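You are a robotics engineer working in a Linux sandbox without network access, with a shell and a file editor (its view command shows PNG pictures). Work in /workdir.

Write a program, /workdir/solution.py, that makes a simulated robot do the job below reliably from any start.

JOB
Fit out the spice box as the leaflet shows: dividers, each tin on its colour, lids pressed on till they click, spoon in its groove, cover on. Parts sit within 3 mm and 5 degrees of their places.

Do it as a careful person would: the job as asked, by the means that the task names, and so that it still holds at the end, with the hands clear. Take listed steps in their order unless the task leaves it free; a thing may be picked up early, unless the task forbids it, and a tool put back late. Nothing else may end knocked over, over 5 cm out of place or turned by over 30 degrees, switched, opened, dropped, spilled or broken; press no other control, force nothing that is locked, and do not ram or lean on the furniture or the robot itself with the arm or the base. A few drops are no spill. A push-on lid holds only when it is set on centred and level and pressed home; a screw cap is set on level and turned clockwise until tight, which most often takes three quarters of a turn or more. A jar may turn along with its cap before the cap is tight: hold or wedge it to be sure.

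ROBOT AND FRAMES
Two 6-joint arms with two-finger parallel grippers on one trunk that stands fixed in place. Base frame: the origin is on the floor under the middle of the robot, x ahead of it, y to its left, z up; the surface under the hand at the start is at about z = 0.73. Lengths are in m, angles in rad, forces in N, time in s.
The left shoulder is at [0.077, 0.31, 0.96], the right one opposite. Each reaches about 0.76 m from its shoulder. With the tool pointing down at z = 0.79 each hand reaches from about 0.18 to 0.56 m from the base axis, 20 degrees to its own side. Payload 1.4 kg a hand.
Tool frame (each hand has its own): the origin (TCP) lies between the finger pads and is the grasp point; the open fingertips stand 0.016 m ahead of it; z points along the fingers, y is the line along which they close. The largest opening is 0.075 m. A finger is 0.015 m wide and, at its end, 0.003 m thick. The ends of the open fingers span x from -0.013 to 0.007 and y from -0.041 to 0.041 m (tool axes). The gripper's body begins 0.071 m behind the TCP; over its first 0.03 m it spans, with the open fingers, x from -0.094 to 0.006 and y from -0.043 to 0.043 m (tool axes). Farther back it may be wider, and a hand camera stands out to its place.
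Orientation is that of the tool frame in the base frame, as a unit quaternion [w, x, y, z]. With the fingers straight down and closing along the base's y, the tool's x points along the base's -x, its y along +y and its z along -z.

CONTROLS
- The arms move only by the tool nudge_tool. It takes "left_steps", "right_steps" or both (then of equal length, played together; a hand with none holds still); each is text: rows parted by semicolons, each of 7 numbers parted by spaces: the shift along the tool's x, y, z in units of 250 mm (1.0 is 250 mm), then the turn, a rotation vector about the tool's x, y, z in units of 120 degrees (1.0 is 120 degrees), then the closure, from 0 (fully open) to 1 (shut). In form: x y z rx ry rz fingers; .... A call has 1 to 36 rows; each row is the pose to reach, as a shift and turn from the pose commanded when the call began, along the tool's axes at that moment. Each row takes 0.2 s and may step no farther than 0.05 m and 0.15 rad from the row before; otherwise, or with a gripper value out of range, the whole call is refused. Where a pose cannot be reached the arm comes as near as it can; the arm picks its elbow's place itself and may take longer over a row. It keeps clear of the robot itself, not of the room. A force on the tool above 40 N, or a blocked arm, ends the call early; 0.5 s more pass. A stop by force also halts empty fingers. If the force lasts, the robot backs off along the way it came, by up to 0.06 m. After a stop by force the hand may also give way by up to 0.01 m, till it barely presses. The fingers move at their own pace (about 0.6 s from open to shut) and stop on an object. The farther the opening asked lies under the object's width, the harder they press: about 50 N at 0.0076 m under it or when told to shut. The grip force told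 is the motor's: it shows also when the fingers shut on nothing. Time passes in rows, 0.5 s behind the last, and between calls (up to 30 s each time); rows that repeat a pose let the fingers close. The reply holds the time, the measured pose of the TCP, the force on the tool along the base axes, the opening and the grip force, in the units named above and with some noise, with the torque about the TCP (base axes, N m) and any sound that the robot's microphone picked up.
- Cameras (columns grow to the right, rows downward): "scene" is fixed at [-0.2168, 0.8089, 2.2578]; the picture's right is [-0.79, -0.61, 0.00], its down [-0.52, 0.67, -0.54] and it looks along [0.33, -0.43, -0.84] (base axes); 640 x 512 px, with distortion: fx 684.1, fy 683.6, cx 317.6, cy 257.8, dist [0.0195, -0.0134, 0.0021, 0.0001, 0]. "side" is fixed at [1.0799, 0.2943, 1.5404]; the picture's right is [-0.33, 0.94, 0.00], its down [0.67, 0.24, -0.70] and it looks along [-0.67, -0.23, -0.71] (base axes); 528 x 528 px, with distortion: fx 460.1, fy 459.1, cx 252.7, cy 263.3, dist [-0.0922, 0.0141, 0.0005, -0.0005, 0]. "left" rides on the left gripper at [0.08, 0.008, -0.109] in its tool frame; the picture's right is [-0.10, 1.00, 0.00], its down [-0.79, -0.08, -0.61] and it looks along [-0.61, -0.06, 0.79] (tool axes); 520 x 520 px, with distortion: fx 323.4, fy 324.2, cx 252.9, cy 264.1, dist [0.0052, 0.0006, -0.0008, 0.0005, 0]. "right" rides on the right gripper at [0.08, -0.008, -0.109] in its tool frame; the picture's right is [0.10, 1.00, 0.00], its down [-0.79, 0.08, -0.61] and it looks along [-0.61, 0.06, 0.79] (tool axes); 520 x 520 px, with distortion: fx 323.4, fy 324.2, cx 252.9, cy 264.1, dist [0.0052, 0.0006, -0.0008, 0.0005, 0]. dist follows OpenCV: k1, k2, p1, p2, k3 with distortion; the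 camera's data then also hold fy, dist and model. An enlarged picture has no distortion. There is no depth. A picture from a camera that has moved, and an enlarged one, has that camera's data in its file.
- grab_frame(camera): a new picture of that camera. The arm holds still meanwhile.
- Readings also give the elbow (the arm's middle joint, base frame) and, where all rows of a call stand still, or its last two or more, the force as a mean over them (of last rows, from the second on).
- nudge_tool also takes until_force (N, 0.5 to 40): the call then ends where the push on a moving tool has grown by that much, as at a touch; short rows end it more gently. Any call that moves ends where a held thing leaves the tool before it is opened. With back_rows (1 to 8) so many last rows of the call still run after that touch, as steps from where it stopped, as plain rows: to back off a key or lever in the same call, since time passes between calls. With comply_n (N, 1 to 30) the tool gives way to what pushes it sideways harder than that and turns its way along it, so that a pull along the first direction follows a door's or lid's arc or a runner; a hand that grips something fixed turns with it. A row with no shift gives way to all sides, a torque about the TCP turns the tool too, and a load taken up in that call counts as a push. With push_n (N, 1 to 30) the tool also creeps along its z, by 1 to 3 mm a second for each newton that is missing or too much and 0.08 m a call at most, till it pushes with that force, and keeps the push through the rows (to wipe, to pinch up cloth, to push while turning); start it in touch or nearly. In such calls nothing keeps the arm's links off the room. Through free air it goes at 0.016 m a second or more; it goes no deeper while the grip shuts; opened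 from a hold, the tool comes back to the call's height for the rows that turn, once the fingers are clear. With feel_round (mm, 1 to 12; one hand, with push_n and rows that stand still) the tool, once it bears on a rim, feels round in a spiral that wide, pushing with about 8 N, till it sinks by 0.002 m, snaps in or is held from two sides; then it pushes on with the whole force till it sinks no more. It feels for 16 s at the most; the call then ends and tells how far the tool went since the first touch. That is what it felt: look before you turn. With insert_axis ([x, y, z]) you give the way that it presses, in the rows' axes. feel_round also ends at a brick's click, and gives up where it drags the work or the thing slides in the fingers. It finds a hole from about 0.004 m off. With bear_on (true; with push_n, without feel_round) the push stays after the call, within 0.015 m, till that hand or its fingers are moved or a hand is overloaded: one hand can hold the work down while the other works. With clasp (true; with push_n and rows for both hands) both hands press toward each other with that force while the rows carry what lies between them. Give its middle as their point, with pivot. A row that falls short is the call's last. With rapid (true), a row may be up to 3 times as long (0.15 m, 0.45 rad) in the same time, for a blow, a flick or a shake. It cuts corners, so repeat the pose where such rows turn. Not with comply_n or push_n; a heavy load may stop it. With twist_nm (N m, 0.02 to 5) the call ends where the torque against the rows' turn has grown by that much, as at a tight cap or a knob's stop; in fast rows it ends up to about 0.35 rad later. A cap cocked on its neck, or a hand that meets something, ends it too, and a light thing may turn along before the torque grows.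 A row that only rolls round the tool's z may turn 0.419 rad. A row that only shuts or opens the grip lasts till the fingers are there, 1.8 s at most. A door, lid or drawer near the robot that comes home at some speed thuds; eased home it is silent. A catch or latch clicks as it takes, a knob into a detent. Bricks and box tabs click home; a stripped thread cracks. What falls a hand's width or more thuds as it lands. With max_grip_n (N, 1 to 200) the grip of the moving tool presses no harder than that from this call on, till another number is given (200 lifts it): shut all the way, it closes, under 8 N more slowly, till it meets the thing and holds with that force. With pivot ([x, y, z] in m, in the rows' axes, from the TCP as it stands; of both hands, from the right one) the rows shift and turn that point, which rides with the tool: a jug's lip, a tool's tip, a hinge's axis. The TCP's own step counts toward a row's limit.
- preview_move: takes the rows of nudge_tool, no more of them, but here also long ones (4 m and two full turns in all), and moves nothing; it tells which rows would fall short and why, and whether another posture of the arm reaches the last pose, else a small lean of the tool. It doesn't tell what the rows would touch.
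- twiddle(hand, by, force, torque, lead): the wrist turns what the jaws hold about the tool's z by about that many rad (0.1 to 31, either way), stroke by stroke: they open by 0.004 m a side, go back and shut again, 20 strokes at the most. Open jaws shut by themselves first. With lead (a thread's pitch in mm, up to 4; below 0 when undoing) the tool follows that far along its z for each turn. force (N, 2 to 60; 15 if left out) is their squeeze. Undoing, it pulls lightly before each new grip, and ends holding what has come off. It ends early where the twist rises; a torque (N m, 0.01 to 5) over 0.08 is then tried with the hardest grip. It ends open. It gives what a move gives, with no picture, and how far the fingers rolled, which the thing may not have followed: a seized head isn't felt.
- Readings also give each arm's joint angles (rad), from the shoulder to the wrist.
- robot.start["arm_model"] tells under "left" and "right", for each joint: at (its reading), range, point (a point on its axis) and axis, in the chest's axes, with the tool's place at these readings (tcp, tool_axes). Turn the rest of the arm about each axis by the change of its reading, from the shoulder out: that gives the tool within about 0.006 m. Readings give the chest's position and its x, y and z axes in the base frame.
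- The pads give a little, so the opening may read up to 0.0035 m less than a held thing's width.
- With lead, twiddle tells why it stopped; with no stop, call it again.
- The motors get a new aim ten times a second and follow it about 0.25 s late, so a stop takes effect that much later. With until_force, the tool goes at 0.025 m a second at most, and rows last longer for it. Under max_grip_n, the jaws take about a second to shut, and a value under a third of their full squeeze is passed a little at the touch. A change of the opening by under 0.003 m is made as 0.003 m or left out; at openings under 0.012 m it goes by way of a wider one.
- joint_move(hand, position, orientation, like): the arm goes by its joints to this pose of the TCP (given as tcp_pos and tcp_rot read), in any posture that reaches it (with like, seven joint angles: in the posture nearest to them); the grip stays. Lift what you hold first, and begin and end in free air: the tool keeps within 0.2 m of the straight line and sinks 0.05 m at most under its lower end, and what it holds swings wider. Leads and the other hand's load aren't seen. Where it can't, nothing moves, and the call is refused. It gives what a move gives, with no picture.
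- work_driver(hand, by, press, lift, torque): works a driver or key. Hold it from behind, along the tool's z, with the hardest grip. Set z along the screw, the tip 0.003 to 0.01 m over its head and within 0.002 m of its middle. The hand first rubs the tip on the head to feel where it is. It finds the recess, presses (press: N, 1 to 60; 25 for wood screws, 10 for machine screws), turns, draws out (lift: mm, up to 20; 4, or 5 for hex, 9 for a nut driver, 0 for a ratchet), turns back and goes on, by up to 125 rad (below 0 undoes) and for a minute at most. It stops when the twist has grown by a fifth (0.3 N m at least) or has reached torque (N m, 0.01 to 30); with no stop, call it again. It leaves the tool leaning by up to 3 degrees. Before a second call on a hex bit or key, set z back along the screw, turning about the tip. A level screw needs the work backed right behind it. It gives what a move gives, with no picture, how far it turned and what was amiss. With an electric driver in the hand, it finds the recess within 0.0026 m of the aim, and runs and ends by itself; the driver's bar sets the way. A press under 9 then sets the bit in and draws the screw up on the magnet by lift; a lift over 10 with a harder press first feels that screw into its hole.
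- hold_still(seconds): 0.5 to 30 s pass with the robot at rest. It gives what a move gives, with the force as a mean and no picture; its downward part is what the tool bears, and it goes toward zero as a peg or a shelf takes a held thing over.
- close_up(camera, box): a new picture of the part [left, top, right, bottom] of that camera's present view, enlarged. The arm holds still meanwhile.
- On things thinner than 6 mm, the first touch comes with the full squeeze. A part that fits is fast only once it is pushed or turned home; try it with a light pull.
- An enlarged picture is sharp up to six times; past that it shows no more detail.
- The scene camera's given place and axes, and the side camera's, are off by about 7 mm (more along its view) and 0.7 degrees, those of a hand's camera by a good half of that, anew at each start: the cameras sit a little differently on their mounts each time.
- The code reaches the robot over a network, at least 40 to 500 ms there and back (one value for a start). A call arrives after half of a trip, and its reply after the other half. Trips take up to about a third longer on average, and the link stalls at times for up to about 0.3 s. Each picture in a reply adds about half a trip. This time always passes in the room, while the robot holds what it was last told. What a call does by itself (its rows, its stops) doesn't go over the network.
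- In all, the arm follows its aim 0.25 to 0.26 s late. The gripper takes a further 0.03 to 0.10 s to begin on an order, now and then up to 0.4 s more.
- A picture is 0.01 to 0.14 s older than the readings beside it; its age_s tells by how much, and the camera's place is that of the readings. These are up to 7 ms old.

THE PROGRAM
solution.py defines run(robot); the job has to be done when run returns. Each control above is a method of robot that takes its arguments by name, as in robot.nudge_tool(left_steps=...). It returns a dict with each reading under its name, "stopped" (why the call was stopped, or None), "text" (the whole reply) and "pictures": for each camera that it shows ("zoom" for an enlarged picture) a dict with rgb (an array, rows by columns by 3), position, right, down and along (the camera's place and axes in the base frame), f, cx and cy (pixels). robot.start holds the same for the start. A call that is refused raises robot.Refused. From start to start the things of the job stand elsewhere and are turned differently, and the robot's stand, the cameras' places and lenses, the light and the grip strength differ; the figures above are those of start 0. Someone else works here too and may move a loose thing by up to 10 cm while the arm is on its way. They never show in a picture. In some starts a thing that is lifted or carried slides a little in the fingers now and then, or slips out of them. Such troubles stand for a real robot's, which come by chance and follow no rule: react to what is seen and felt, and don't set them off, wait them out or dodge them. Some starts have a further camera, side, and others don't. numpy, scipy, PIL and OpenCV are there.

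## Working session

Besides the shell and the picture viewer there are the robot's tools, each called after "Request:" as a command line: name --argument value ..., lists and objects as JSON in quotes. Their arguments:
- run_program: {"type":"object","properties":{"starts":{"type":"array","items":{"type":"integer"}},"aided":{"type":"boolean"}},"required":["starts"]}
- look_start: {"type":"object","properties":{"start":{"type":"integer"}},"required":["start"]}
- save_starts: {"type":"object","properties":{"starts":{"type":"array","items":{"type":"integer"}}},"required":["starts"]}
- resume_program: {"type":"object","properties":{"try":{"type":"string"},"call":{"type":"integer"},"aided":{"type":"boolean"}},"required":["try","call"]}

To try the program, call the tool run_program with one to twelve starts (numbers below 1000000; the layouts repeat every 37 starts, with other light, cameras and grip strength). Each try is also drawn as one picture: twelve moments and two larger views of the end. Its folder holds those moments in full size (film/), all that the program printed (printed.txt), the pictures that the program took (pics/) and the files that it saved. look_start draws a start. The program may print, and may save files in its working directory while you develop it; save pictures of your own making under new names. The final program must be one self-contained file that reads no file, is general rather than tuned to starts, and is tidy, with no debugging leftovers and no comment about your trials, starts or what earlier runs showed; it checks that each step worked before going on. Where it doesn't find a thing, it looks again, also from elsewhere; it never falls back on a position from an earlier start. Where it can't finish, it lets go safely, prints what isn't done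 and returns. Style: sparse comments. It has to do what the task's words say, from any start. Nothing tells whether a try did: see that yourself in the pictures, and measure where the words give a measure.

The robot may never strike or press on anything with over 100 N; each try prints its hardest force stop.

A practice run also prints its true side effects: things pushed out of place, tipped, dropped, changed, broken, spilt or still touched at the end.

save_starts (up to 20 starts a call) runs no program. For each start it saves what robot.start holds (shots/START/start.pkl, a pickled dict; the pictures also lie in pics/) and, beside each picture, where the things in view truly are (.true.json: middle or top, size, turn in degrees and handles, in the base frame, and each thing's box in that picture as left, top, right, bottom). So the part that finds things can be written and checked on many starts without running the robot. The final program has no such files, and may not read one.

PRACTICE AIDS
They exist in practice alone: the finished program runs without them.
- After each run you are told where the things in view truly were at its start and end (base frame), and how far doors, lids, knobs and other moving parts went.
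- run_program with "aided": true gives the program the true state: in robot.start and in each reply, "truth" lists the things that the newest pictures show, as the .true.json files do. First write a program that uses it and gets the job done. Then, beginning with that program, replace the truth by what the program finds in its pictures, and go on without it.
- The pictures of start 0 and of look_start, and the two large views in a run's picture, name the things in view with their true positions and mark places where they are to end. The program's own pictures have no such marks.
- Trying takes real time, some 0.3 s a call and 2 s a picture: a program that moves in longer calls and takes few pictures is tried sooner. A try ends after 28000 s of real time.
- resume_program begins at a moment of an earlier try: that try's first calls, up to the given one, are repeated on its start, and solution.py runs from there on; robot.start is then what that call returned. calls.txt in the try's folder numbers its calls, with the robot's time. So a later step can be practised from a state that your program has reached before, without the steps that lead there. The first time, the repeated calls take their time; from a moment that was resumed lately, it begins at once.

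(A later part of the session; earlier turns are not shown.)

```bash
cd /workdir && cat src/job.py
```

```text
from calib import *  #dev
from grasps import *  #dev
from plan0 import *  #dev
from devkit import mm, note, snap  #dev

SAFE = TABLE + 0.17
RELAY = 1.2
RIM = 0.007
# The upward force that the motors' friction shows when the hand has come down through free air.
FRICTION = 2.5
# How far over its seat a thing that is down may seem to be.
SEATED = {"divider": 0.002, "tin": 0.004, "lid": 0.0025, "spoon": 0.0045}
FINE = (0.002, 0.0012, 0.0008)
# How far the box may be from where a picture should have it: the spread, and the range to search.
ELSEWHERE = [0.01, 0.01, 0.004, 0.012, 0.012, 0.05], [0.01, 0.01, 0, 0, 0, 0.05]
NUDGED = [0.004, 0.004, 0.0004, 0.003, 0.003, 0.03], [0.006, 0.006, 0, 0, 0, 0.04]
ASKEW = [0.01, 0.01, 0.01, 0.01, 0.01, 0.02], [0.012, 0.012, 0, 0, 0, 0.02]
STEADY = [0.001, 0.001, 0.0015, 0.003, 0.003, 0.003], [0.003, 0.003, 0.003, 0, 0, 0]
# The same for a thing in the pinch, from where it last lay there.
FIRM = {"divider": ([0.0004, 0.0003, 0.0004, 0.004, 0.03, 0.003], [0.001, 0, 0.001, 0, 0.06, 0]),
        "spoon": ([0.001, 0.0003, 0.001, 0.2, 0.06, 0.003], [0.003, 0, 0.0018, 0, 0.08, 0])}
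SWIVELLED = [0.0004, 0.0003, 0.0004, 0.004, 0.1, 0.003], [0, 0, 0, 0, 0.25, 0]
LOOSE = [0.004, 0.0006, 0.004, 0.006, 0.06, 0.005], [0.003, 0, 0.0048, 0, 0.08, 0]
ROLLED = [0.004, 0.0006, 0.002, 0.2, 0.06, 0.005], [0.008, 0, 0.003, 0, 0.08, 0]


def aloft(T):
    """T, moved up to the safe height and out from the robot's plate."""
    return frame(np.maximum(T[:3, 3], [0.25, -1, SAFE]), T[:3, :3])


def seated(X, gap=0.0055):
    """Whether the cover, at this pose from its seat, is down over the box's lip all round."""
    return apply(X, np.insert(oblong(-0.099, 0.099, -0.088, 0.088), 2, 0, 1))[:, 2].max() < gap


class Job:
    def __init__(self, robot):
        self.link = Link(robot)
        self.arms = [Arm(self.link, name) for name in ("left", "right")]
        self.world = World()
        self.clutter = self.trip = None
        self.stirred = False
        for thing in self.world.parts:
            thing.grasps = grasps_for(thing)

    def other(self, arm):
        return self.arms[arm is self.arms[0]]

    # Looking round

    def survey(self):
        """Look over the table with both hands, learn the arms' errors from the box, and find the things."""
        world, views, sightings = self.world, [], []

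        def look(arm):
            view = arm.look()
            views.append(view)
            fit = sight_box(view)
            if fit:
                sightings.append((view, inv(view.T) @ fit.T, fit.info))
            return view

        def adjust():
            if not sightings:
                raise Trouble("the box was not found")
            view, seen, _ = max(sightings, key=lambda s: s[2][2, 2])
            T = view.T @ seen
            world.box.put(calibrate(self.arms, sightings, flat(*T[:2, 3], TABLE + FLOOR, yaw_of(T)))[0])
            for view in views:
                view.arm.place(view)

        def tour(arm, poses):
            seen = []
            for T in poses:
                try:
                    arm.move(T, rest=3)
                    seen.append(look(arm))
                except Trouble:
                    arm.slide(UP * 0.02)
                    arm.sync()
            return seen

        for arm in self.arms:
            find_mount(arm, [look(arm)])
        with contextlib.suppress(Trouble):
            self.arms[1].move(park_pose(self.arms[1]))
        for arm in self.arms:
            arm.closure = 1.0
            tour(arm, [survey_pose(arm, *pose) for pose in SURVEY[arm.name]])
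            adjust()
            arm.closure = 0.0
            find_mount(arm, tour(arm, calibration_poses(arm, world.box.T[:3, 3], 4)))
            self.park(arm)
        adjust()
        world.find_room(views)
        plan = Plan(views)
        for thing in [world.cover, world.rack, *sorted(world.tins, key=lambda t: t.colour == "black"),
                      *world.lids, world.spoon]:
            world.locate(thing, plan)
        note("survey", [f"{t.name[:3]}{t.sure * 100:.0f}" for t in world.things if hasattr(t, "sure")])  #dev
        self.clutter = plan.clutter()
        for thing in world.others():
            if thing.kind in ("tin", "lid"):
                self.clutter = self.clutter[np.linalg.norm(self.clutter - thing.T[:2, 3], axis=1) > 0.047]

    def find(self, thing):
        """Look for a thing anew: first round where it was last, then all over the table."""
        world, views = self.world, []
        centres = SEARCH if thing.last is None else [thing.last[:2, 3], *SEARCH]
        for k, centre in enumerate(np.insert(centres, 2, TABLE + (0.06 if thing is world.cover else 0.015), 1)):
            arm = self.nearest_arm(centre)
            arm.closure, arm.skew, pair = 1.0, np.eye(4), []
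            self.park(self.other(arm))
            for T in lookouts(world, arm, centre):
                self.travel(arm, T)
                pair.append(arm.look())
            views += pair
            near = k == 0 and thing.last is not None
            area = np.repeat(centre[:2], 2) + [-0.14, 0.14, -0.14, 0.14] if near else AREA
            sure = world.locate(thing, Plan(views, area)) if pair and thing.pattern else 0
            world.tried, first = [], sure  #dev
            if pair and thing in world.parts and (near or sure < 0.4):
                sure = world.hunt(thing, pair, centre) or sure * (sure > 0.3)
                self.hunted(thing, pair, centre)  #dev
            note(" find", thing.name, k, len(views), "%.2f %.2f" % (first, sure), thing.astray, "c", self.link.robot.count())  #dev
            if sure:
                return world.review(thing, pair)
            thing.put(None)
        thing.tries += 8
        raise Trouble(f"the {thing.name} was not found")

    def hunted(self, thing, views, centre):  #dev
        import pickle  #dev
        for score, worth, gap, T, fits in self.world.tried: note("   guess %.2f %.2f gap %.0f" % (score, worth, gap * 1e3), (T[:3, 3] - UP * TABLE) * 1e3, "tilt %.0f" % np.degrees(np.arccos(T[2, 2])), *["%.2f/%d" % (f.support, f.count) for f in fits])  #dev
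        if self.world.tried: snap(self, max(self.world.tried, key=lambda t: t[1])[4])  #dev
        pickle.dump((self.link.robot.count(), self.world.things.index(thing), centre, thing.last, [(v.T, v.tool, v.opening, v.blocked.astype(bool)) for v in views], [t.T for t in self.world.things]), open("hunt.pkl", "ab"))  #dev

    # Moving about

    def park(self, arm):
        """Take an arm out of the way; what it holds stays upright."""
        arm.skew, T = np.eye(4), park_pose(arm)
        if arm.holding:
            now = arm.true(arm.aim)
            turn = np.arctan2(*(T[:2, 3] - arm.chain.base)[::-1]) - np.arctan2(*(now[:2, 3] - arm.chain.base)[::-1])
            T = arm.nearest(frame(T[:3, 3] + [0.03, 0, -0.05], rot(UP * turn) @ now[:3, :3]))
        if np.linalg.norm(arm.true(arm.aim)[:3, 3] - T[:3, 3]) > 0.02:
            self.travel(arm, T)

    def watch(self, trip):
        """Have the idle arm look at the box from its own side."""
        arm = self.other(trip.arm)
        eyes, picky = WATCH[arm.name], trip.thing.kind == "divider"
        eye = min(eyes, key=lambda eye: eyes[eye] + (blindness(self.world, arm, trip, eye) if picky else 0))
        if picky: note("  watch", list(eyes).index(eye), trip.why); trip.why = ""  #dev
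        T = watch_pose(arm, eye, trip.box.T[:3, 3])
        if np.linalg.norm(untwist(inv(arm.true(arm.aim)) @ T)) > 0.08:
            arm.closure, arm.skew = 0.0, np.eye(4)
            self.travel(arm, T)

    def travel(self, arm, T):
        """To T by way of the safe height, round the leaflet."""
        start = arm.true(arm.aim)
        path = arm.route(start, T)
        if np.linalg.norm(T[:2, 3] - start[:2, 3]) > 0.04 or np.linalg.norm(untwist(inv(start) @ T)[3:]) > 0.3:
            A, B = (arm.nearest(aloft(P)) for P in (start, T))
            level = arm.route(A, B)
            for pull in (0.0, 0.04, 0.08, 0.12, 0.16):
                bow = np.sin(np.pi * np.arange(1, len(level)) / len(level)) ** 0.5
                path = [arm.nearest(aloft(flat(-pull * b, 0) @ P)) for b, P in zip(bow, level[:-1])] + [B]
                if min(self.world.headroom(P) for P in path) > min(0.015, *map(self.world.headroom, (A, B))) - 0.002:
                    break
            path = arm.route(start, A) + path + arm.route(B, T)
        arm.follow(path + [T] * 2)
        arm.sync()
        if np.linalg.norm(arm.pose()[:3, 3] - T[:3, 3]) > 0.025:
            raise Trouble(f"the {arm.name} arm does not get to its place")

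    # Planning

    def efforts(self, thing, T, tight, before=(None, None)):
        return [efforts(self.world, arm, thing, thing.grasps, T, tight, b) for arm, b in zip(self.arms, before)]

    def cheapest(self, thing, picks, places, care=1.0):
        return min((Trip(arm, thing, thing.grasps, a, b, care) for arm, a, b in zip(self.arms, picks, places)),
                   key=lambda t: t.cost)

    def nearest_arm(self, point):
        return min((arm for arm in self.arms if not arm.holding), key=lambda a: np.linalg.norm(a.chain.base - point[:2]))

    def plan(self, thing, errand=None):
        """The next trip: to the thing's seat or its errand, or to a spot on the table from where that is easier."""
        world, box = self.world, self.world.box
        inside = thing.kind != "cover" and np.linalg.norm(world.offset(thing)[:3, 3]) < 0.009
        aside = np.clip(world.offset(thing)[1, 3], -0.0025, 0.0025) if inside and thing is world.spoon else 0
        picks = self.efforts(thing, thing.T @ flat(0, -aside), inside)
        places = self.efforts(thing, box.T @ thing.seat, True)
        if errand:
            places = [[best_stroke(world, arm, errand, g.T)[:2] if g in RAKES else (np.inf, None) for g in thing.grasps]
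                      for arm in self.arms]
        trip = self.cheapest(thing, picks, picks if inside else places)
        if thing.astray and thing.kind in ("tin", "lid") and thing.T[2, 2] < 0.9 and not thing.fast:
            righting = self.righting(thing)
            if righting.cost + RELAY < trip.cost:
                return righting
        trip.final, trip.inside, trip.errand, total = True, inside, errand, trip.cost
        if total > RELAY + 0.2 and thing.kind != "divider" and not (inside or thing.fast):
            for spot in self.spots(thing):
                rest = RELAY + self.cheapest(thing, self.efforts(thing, spot, False, places), places).cost
                if rest < total:
                    first = self.cheapest(thing, picks, self.efforts(thing, spot, True, picks), 0.4)
                    if first.cost + rest < total:
                        trip, total = first, first.cost + rest
        far = not np.isfinite(total) or trip.grasp.lean > 0.6 and thing.faults > 2
        if thing.kind == "lid" and far and not (inside or thing.astray or world.spoon.done) and thing.T[0, 3] > 0.45:
            if world.spoon.T is None:
                self.find(world.spoon)
            with contextlib.suppress(Trouble):
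                return self.plan(world.spoon, thing)
        if not np.isfinite(trip.cost):
            world.lose(world.rack if thing in world.rack.riders else thing)
            raise Trouble(f"the {thing.name} is out of reach")
        turn = yaw_of(inv(box.T @ thing.seat) @ trip.target)
        if len(thing.symmetry) < 3:
            turn = min(thing.symmetry, key=lambda yaw: abs(wrap(yaw - turn)))
        trip.box, trip.seat = box, thing.seat @ flat(0, 0, 0, turn)
        return trip

    def early_trip(self):
        """The trip that fetches a lid from behind the box while the hand still fits over the box, if one is needed."""
        world, filled = self.world, self.world.filled()
        for lid in world.lids:
            if lid.T is None and lid.last is not None and lid.faults < 4:
                self.find(lid)
            if lid.T is not None and lid.T[0, 3] > world.box.T[0, 3] and lid.faults < 4:
                picks = self.efforts(lid, lid.T, False)
                later = [efforts(filled, arm, lid, lid.grasps, lid.T, False) for arm in self.arms]
                if self.cheapest(lid, picks, picks).cost + 10 < self.cheapest(lid, later, later).cost:
                    trips = [self.cheapest(lid, picks, self.efforts(lid, spot, True, picks)) for spot in self.spots(lid)]
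                    trip = min(trips, key=lambda trip: trip.cost, default=None)
                    if trip and np.isfinite(trip.cost):
                        return trip
        return None

    def righting(self, thing):
        """The trip that stands a toppled thing up again on the table."""
        grasps, trips = righting_grasps(thing), []
        for arm in self.arms:
            picks = efforts(self.world, arm, thing, grasps, thing.T, False)
            trips += [Trip(arm, thing, grasps, picks, efforts(self.world, arm, thing, grasps, spot, True, picks))
                      for spot in self.spots(thing) or [flat(*thing.T[:2, 3], TABLE)]]
        return min(trips, key=lambda trip: trip.cost)

    def spots(self, thing):
        """Free places on the table where a thing can be put down, handy for both arms."""
        world = self.world
        xy = lattice((0.2, -0.25), (0.55, 0.45), 0.01)
        xy = xy[cKDTree(self.clutter).query(xy)[0] > thing.radius + 0.01]
        gap = world.distance(np.column_stack([xy, np.full(len(xy), TABLE + 0.004)]), world.others(thing))
        xy, chosen = xy[gap > thing.radius + 0.02], []
        for wish in ((0.33, 0.02), (0.38, -0.06), (0.33, 0.12), (0.42, 0.0)) if len(xy) else ():
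            p = xy[np.argmin(np.linalg.norm(xy - wish, axis=1))]
            if all(np.linalg.norm(p - c) > 0.02 for c in chosen):
                chosen.append(p)
        return [flat(*p, TABLE, yaw) for p in chosen for yaw in (turns(6) if len(thing.symmetry) < 3 else [0])]

    def pair_lids(self):
        """Give each tin the lid that is easiest to bring to it."""
        world = self.world
        seats = [tin.seat @ flat(0, 0, NECK) for tin in world.tins]
        places = [self.efforts(world.lids[0], world.box.T @ seat, True) for seat in seats]
        costs = np.zeros((len(seats), len(seats)))
        for i, lid in enumerate(world.lids):
            if lid.T is not None:
                picks = self.efforts(lid, lid.T, False)
                costs[i] = [min(self.cheapest(lid, picks, p).cost, 4) for p in places]
        for lid, k in zip(world.lids, linear_sum_assignment(costs)[1]):
            lid.tin, lid.seat, lid.name = world.tins[k], seats[k], f"lid of the {world.tins[k].name}"
        world.parts[9:15] = sorted(world.lids, key=lambda lid: 1 if lid.T is None else lid.T[0, 3])

    # Taking and leaving

    def sight(self, trip, within, views=()):
        """Place anew the thing that the hand is about to take; returns the tool's pose for the grasp."""
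        world, thing = self.world, trip.thing
        view, turn = trip.arm.look(), inv(thing.stand(thing.T)) @ trip.source
< truncated lines 288-583 >
...thing is world.cover:
            X = self.see_cover(trip)
            thing.done = seated(X, 0.004) and np.hypot(*X[:2, 3]) < 0.012
            world.stow(thing, world.box.T @ trip.seat @ (np.eye(4) if thing.done else X))
            return
        guess = inv(world.box.T) @ thing.T
        views = self.views(trip)
        fit = Fit(views, thing.shape, world.box.T @ guess,
                  [0.005, 0.005, 0.005, 0.03, 0.03, 0.05 if len(thing.symmetry) < 3 else 0.001],
                  world.scene(thing), [0.004, 0.004, 0.004, 0, 0, 0], FINE, 0.03)
        X = inv(world.box.T @ trip.seat) @ fit.T
        snap(self, self.debug + [fit])  #dev
        note("  rests", mm(untwist(X)), "| %.2f/%d" % (fit.support, fit.count), "|" + self.said, "c", self.link.robot.count())  #dev
        self.record(trip, "rests", X, fit)  #dev
        if fit.support < 0.25:
            raise Missing(thing)
        level = X[2, 3] < SEATED[thing.kind] and tilt_of(X) < 0.06
        thing.fast = thing.fast and X[2, 3] < 0.004
        world.stow(thing, world.box.T @ trip.seat @ (flat(*X[:2, 3], 0, yaw_of(X)) if level else X))
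        self.said = "   self/others"  #dev
        if level:
            self.refit(trip, thing)
        thing.done = level and world.placed(thing) and (thing.kind != "lid" or thing.fast)
        for tin in world.tins:
            top = tin.load()[-1]
            if top.done and top is not thing and tin is not thing.tin:
                there = self.refit(trip, top)
                top.done = there and np.hypot(*world.offset(top)[:2, 3]) < 0.0024
                if not there:
                    world.lose(top)
        note(self.said)  #dev

    def inspect(self):
        """See whether the tins and the spoon still lie in their places, after the cover has fallen."""
        self.stirred = False
        self.trip = trip = self.plan(self.world.spoon)
        self.park(self.other(trip.arm))
        self.travel(trip.arm, trip.arm.nearest(raised(trip.source @ trip.grasp.T, 0.05)))
        self.watch(trip)
        self.views(trip, True)
        self.check(trip)

    # Setting things in

    def hover(self, trip, height):
        if not trip.inside:
            self.travel(trip.arm, trip.arm.nearest(trip.goal(height)))
        self.watch(trip)
        trip.bias = np.zeros(3)
        return self.observe(trip, True)

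    def sway(self, trip, X, rows, sizes):
        """Bring the held thing slowly toward a pose from its seat, while the wrist sways it."""
        arm = trip.arm
        way = untwist(inv(arm.aim) @ arm.order(trip.goal(0, frame(trip.bias) @ X)))
        arm.wiggle([arm.aim @ twist(way * min(1, k / (rows - 4))) for k in range(1, rows + 1)],
                   trip.held[:3, 3], trip.box.T @ trip.seat, sizes)
        return self.observe(trip)

    def lower(self, trip, X, rows=14, sizes=(0.003, 0.003, 0.012)):
        """Sway down to a pose in free air, and learn how far the arm trails."""
        seen = self.sway(trip, X, rows, sizes)
        trip.bias -= [0.7, 0.7, 0.9] * np.clip(seen[:3, 3] - X[:3, 3], -0.006, 0.006)
        trip.bias = np.clip(trip.bias, [-0.008, -0.008, -0.005], 0.008)
        return seen

    def settle(self, trip, X):
        """From X, bring the held thing or the fingertips just over its seat, as near the middle as may be."""
        arm = trip.arm
        for attempt in range(8):
            least = max(-apply(inv(trip.held), FINGER[2:5])[:, 2].min(), 0)
            gap = X[2, 3] - least
            near = np.hypot(*X[:2, 3]) < 0.0011 + 0.00015 * attempt and abs(yaw_of(X)) < 0.04
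            if gap < 0.002 and near or gap > 0.007 and attempt > 1 or attempt == 7:
                break
            if gap < 0.003:
                n = self.link.robot.count()  #dev
                for level in (0.0005, 0.001):
                    arm.trim(trip.goal(least + 0.001), trip.held[:3, 3], level, 0.0008)
                note("   trimmed", self.link.robot.count() - n)  #dev
                X = self.observe(trip)
                continue
            if gap < 0.005:
                arm.slide(UP * (trip.goal(least + 0.006)[2, 3] - arm.true(arm.aim)[2, 3]), 0.003)
            X = self.lower(trip, flat(0, 0, least + 0.0004))
        if gap > 0.004:
            raise Trouble(f"the {trip.thing.name} does not go down onto its seat")

    def set_divider(self, trip):
        """Feel for the slots with the divider's foot, then shake it down."""
        arm, half, bias, stalls = trip.arm, trip.thing.radius, np.zeros(3), 0
        X = self.hover(trip, 0.05)
        if not trip.inside:
            arm.descend(trip.goal(0.031), 0.012)
            X = self.observe(trip)
        for step in range(14):
            target, foot, height = trip.box.T @ trip.seat, trip.held[:3, 3], X[2, 3]
            ends = height + half * X[2, 0] * np.array([-1, 1])
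            if ends.max() < 0.0012 or stalls and height < 0.004:
                return
            if stalls > 1:
                break
            entered = ends.max() < 0.0255 and (abs(X[1, 3]) < 0.003 or height < 0.02)
            if entered:
                way = untwist(inv(arm.aim) @ arm.order(trip.goal(max(height - 0.012, -0.005))))
                arm.wiggle([arm.aim @ twist(way * min(1, k / 9)) for k in range(1, 13)], foot, target, [0.002, 0.002, 0.012])
            else:
                bias -= 0.6 * np.r_[X[:2, 3], yaw_of(X)]
                pitch = np.clip(untwist(X)[4], -0.02, 0.02) * (ends.min() < 0.0265)
                T = trip.goal(0.029 - half * abs(pitch), flat(*bias[:2], 0, bias[2]) @ frame(R=rot([0, pitch, 0])))
                arm.wiggle([arm.order(raised(T, -0.007 * min(1, k / 24))) for k in range(1, 31)],
                           foot, target, [0.0025, 0.005, 0.026])
            X = self.observe(trip)
            stalls += entered and height - X[2, 3] < 0.002
        raise Trouble(f"the {trip.thing.name} does not go into its slots")

    def set_tin(self, trip):
        X = self.hover(trip, 0.06)
        if not trip.inside:
            self.lower(trip, flat(0, 0, 0.036))
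            X = self.lower(trip, flat(0, 0, 0.008), 18)
        self.settle(trip, X)

    def hook(self, trip):
        """Tip the lid a little, so that its low edge finds its way round the tin's neck."""
        arm, tin, seat = trip.arm, trip.thing.tin, trip.box.T @ trip.seat
        inward = np.r_[seat[:2, :2].T @ unit(arm.chain.base - seat[:2, 3]), 0]
        tilt = frame(R=rot(0.07 * np.cross(UP, inward)))
        for attempt in range(5):
            self.refit(trip, tin)
            note("   tin", self.said.split()[-1])  #dev
            over = flat(*(inv(trip.box.T @ trip.seat) @ tin.T)[:2, 3]) @ frame(0.0012 * inward) @ tilt
            arm.move(trip.goal(0.02, over), 0.01, 0)
            self.lower(trip, raised(over, 0.011), 14, (0.004, 0.004, 0))
            X = self.sway(trip, raised(over, 0.003), 28, (0.004, 0.004, 0))
            if X[2, 3] < RIM - 0.0014:
                return
            arm.slide(UP * 0.025)
            self.observe(trip)
        raise Trouble(f"the {trip.thing.name} does not go on")

    def press(self, trip, limit):
        """Press straight down on the held thing until it clicks, then ease off."""
        arm, force = trip.arm, 0
        rest = arm.aim
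        for more in (10, 7, 4, 3, 3, 3, 3, 3):
            arm.send([arm.pressing(rest, trip.held[:3, 3], force + more * k / 6) for k in range(1, 7)])
            force += more
            note("  push", force, arm.reading("wrist_force"), self.link.sounds)  #dev
            if self.clicked() or np.linalg.norm(arm.reading("wrist_force")) > limit:
                break
        arm.send([arm.pressing(rest, trip.held[:3, 3], f) for f in np.linspace(force, 0, 12)])

    def clicked(self):
        return "snap" in self.link.sounds or "click" in self.link.sounds

    def pull(self, trip):
        """Lift the lid a little, and see whether its tin comes along."""
        tin = trip.thing.tin
        self.lower(trip, flat(0, 0, 0.011))
        lid = trip.views[0].tool @ trip.held
        scene = self.world.scene(tin) + [(trip.thing.shape, lid)]
        along, left = (Fit(trip.views, tin.shape, T, [0.002, 0.002, 0.0005, 0.01, 0.01, 0.001], scene,
                           [0.003, 0.003, 0, 0, 0, 0], (0.001, 0.0008), 0.03) for T in (lid @ flat(0, 0, -NECK), tin.T))
        note("   pull %.2f/%d %.2f/%d" % (along.support, along.count, left.support, left.count))  #dev
        return along.support > left.support

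    def set_lid(self, trip):
        lid = trip.thing
        X = self.hover(trip, 0.04)
        self.link.sounds = ""
        if X[2, 3] > RIM - 0.0014 and not lid.fast:
            self.hook(trip)
        for limit in () if lid.fast else (28, 32):
            if not self.clicked():
                self.sway(trip, flat(0, 0, 0.001), 16, (0.004, 0.004, 0))
                self.press(trip, limit)
        lid.fast = lid.fast or self.clicked() or self.pull(trip)
        if not lid.fast:
            raise Trouble(f"the {lid.name} does not click")
        self.settle(trip, self.observe(trip))

    def set_spoon(self, trip):
        X = self.hover(trip, 0.06)
        if not trip.inside:
            self.lower(trip, flat(0, 0, 0.026))
            X = self.lower(trip, flat(0, 0, 0.012))
        self.settle(trip, X)

    def set_cover(self, trip):
        """Hook one corner of the cover over the box's lip, draw it against the lip, and let the rest down."""
        arm, box = trip.arm, self.world.box
        if np.linalg.norm(arm.pose()[:2, 3] - box.T[:2, 3]) < 0.15:
            self.park(arm)
        self.watch(trip)
        self.said, self.debug = "", []  #dev
        view = self.overview(trip)
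        self.align(view, self.see_box(trip, view, ASKEW[0], ASKEW[1]), True)
        self.hover(trip, 0.06)
        self.see_box(trip, trip.views[0], [0.001] * 3 + [0.002] * 3, None)
        note("  box", self.said)  #dev
        for corner in np.array([[1, 1, 0], [-1, 1, 0]] * 2) @ trip.seat[:3, :3]:
            tilt = frame(R=rot(0.06 * np.cross(UP, corner)))
            for height in (0.042, 0.026):
                self.lower(trip, frame(0.003 * corner + UP * height) @ tilt)
            for height in (0.0085, 0.005, 0.002):
                X = self.sway(trip, frame(0.003 * corner + UP * height) @ tilt, 14, (0.002, 0.002, 0.008))
                if apply(X, corner * [0.0995, 0.08775, 0])[2] < 0.0045:
                    break
            self.sway(trip, frame(-0.006 * corner + UP * height) @ tilt, 14, (0.002, 0.002, 0.012))
            X = self.sway(trip, frame(-0.005 * corner + UP * 0.001), 30, (0.002, 0.002, 0.015))
            if not seated(X):
                X = self.sway(trip, frame(-0.002 * corner - UP * 0.001), 20, (0.004, 0.004, 0.02))
            if seated(X):
                return
            arm.slide(UP * 0.03)
            self.observe(trip)
        raise Trouble("the cover does not go on")

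    # The job

    def step(self, thing):
        """One trip with a thing, or the rest of it."""
        world = self.world
        for lost in (world.box, world.rack if thing in world.rack.riders else thing):
            if lost.T is None and not (lost is thing and self.holding()):
                self.find(lost)
        if self.stirred and not self.holding():
            if world.cover.T is None:
                self.find(world.cover)
            if not world.cover.astray:
                return self.inspect()
            thing = world.cover
        if not self.holding():
            self.trip = None
            self.trip = trip = thing is world.dividers[0] and self.early_trip() or self.plan(thing)
            note(trip.thing.name, trip.arm.name, "inside" if trip.inside else "rake" if trip.errand else "final" if trip.final else "relay", "cost %.2f lean %.0f" % (trip.cost, np.degrees(trip.grasp.lean)), "bend %.2f %.2f" % tuple(trip.arm.chain.bend(trip.arm.posture(T @ trip.grasp.T)) for T in (trip.source, trip.target)), "t", self.link.last["t"], "call", self.link.robot.count())  #dev
            self.pick(trip)
        trip, thing = self.trip, self.trip.thing
        if trip.errand:
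            return self.rake(trip)
        if not trip.final:
            return self.shed(trip) if trip.faults else self.put_down(trip)
        if self.stirred or trip.faults > 2 and not (trip.inside or thing.fast or thing.kind == "divider"):
            return self.shed(trip)
        getattr(self, "set_" + thing.kind)(trip)
        self.let_go(trip)
        self.check(trip)

    def holding(self):
        return any(arm.holding for arm in self.arms)

    def recover(self, trouble):
        """Draw the working hand back after something has gone wrong."""
        trip = self.trip
        if isinstance(trouble, Missing):
            self.world.lose(trouble.thing)
        if trip is None:
            return
        arm = trip.arm
        trip.faults += 1
        trip.thing.faults += 1
        if not arm.holding:
            self.world.mishaps.append(trip.source @ trip.grasp.T)
        if arm.holding and arm.reading("opening") < arm.holding:
            trip.thing.put(arm.pose() @ trip.held)
            self.world.lose(trip.thing)
            arm.holding = 0
            if trip.thing is self.world.cover:
                self.stirred, self.world.spoon.done = True, False
        for _ in range(4) if not trip.inside or not arm.holding else ():
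            try:
                arm.slide(UP * np.clip(TABLE + 0.13 - arm.pose()[2, 3], 0.002, 0.1), 0.005)
                return arm.sync()
            except Trouble:
                continue

    def leave(self):
        """Set down whatever is still held, and take both hands clear."""
        if self.holding():
            with contextlib.suppress(Trouble):
                self.shed(self.trip)
        for arm in self.arms:
            with contextlib.suppress(Trouble):
                self.park(arm)

    def work(self):
        world = self.world
        try:
            if world.box.tries: raise StopIteration  #dev
            world.box.tries = 1  #dev
            self.draw_box()
        except StopIteration: pass  #dev
        except Trouble as trouble:
            self.recover(trouble)
        while world.todo():
            thing = world.todo()[0]
            if self.holding():
                thing = self.trip.thing
            if thing.kind == "lid" and thing.tin is None:
                self.pair_lids()
            thing.tries += 1
            if thing.tries > 24:
                raise Trouble(f"the {thing.name} could not be put in its place")
            try:
                self.step(thing)
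            except Trouble as trouble:
                note("TROUBLE", trouble, "c", self.link.robot.count())  #dev
                self.recover(trouble)
                if thing.kind == "lid" and self.trip is None:
                    world.parts[9:15] = sorted(world.parts[9:15], key=lambda lid: lid is thing)
            self.after(thing)  #dev
```

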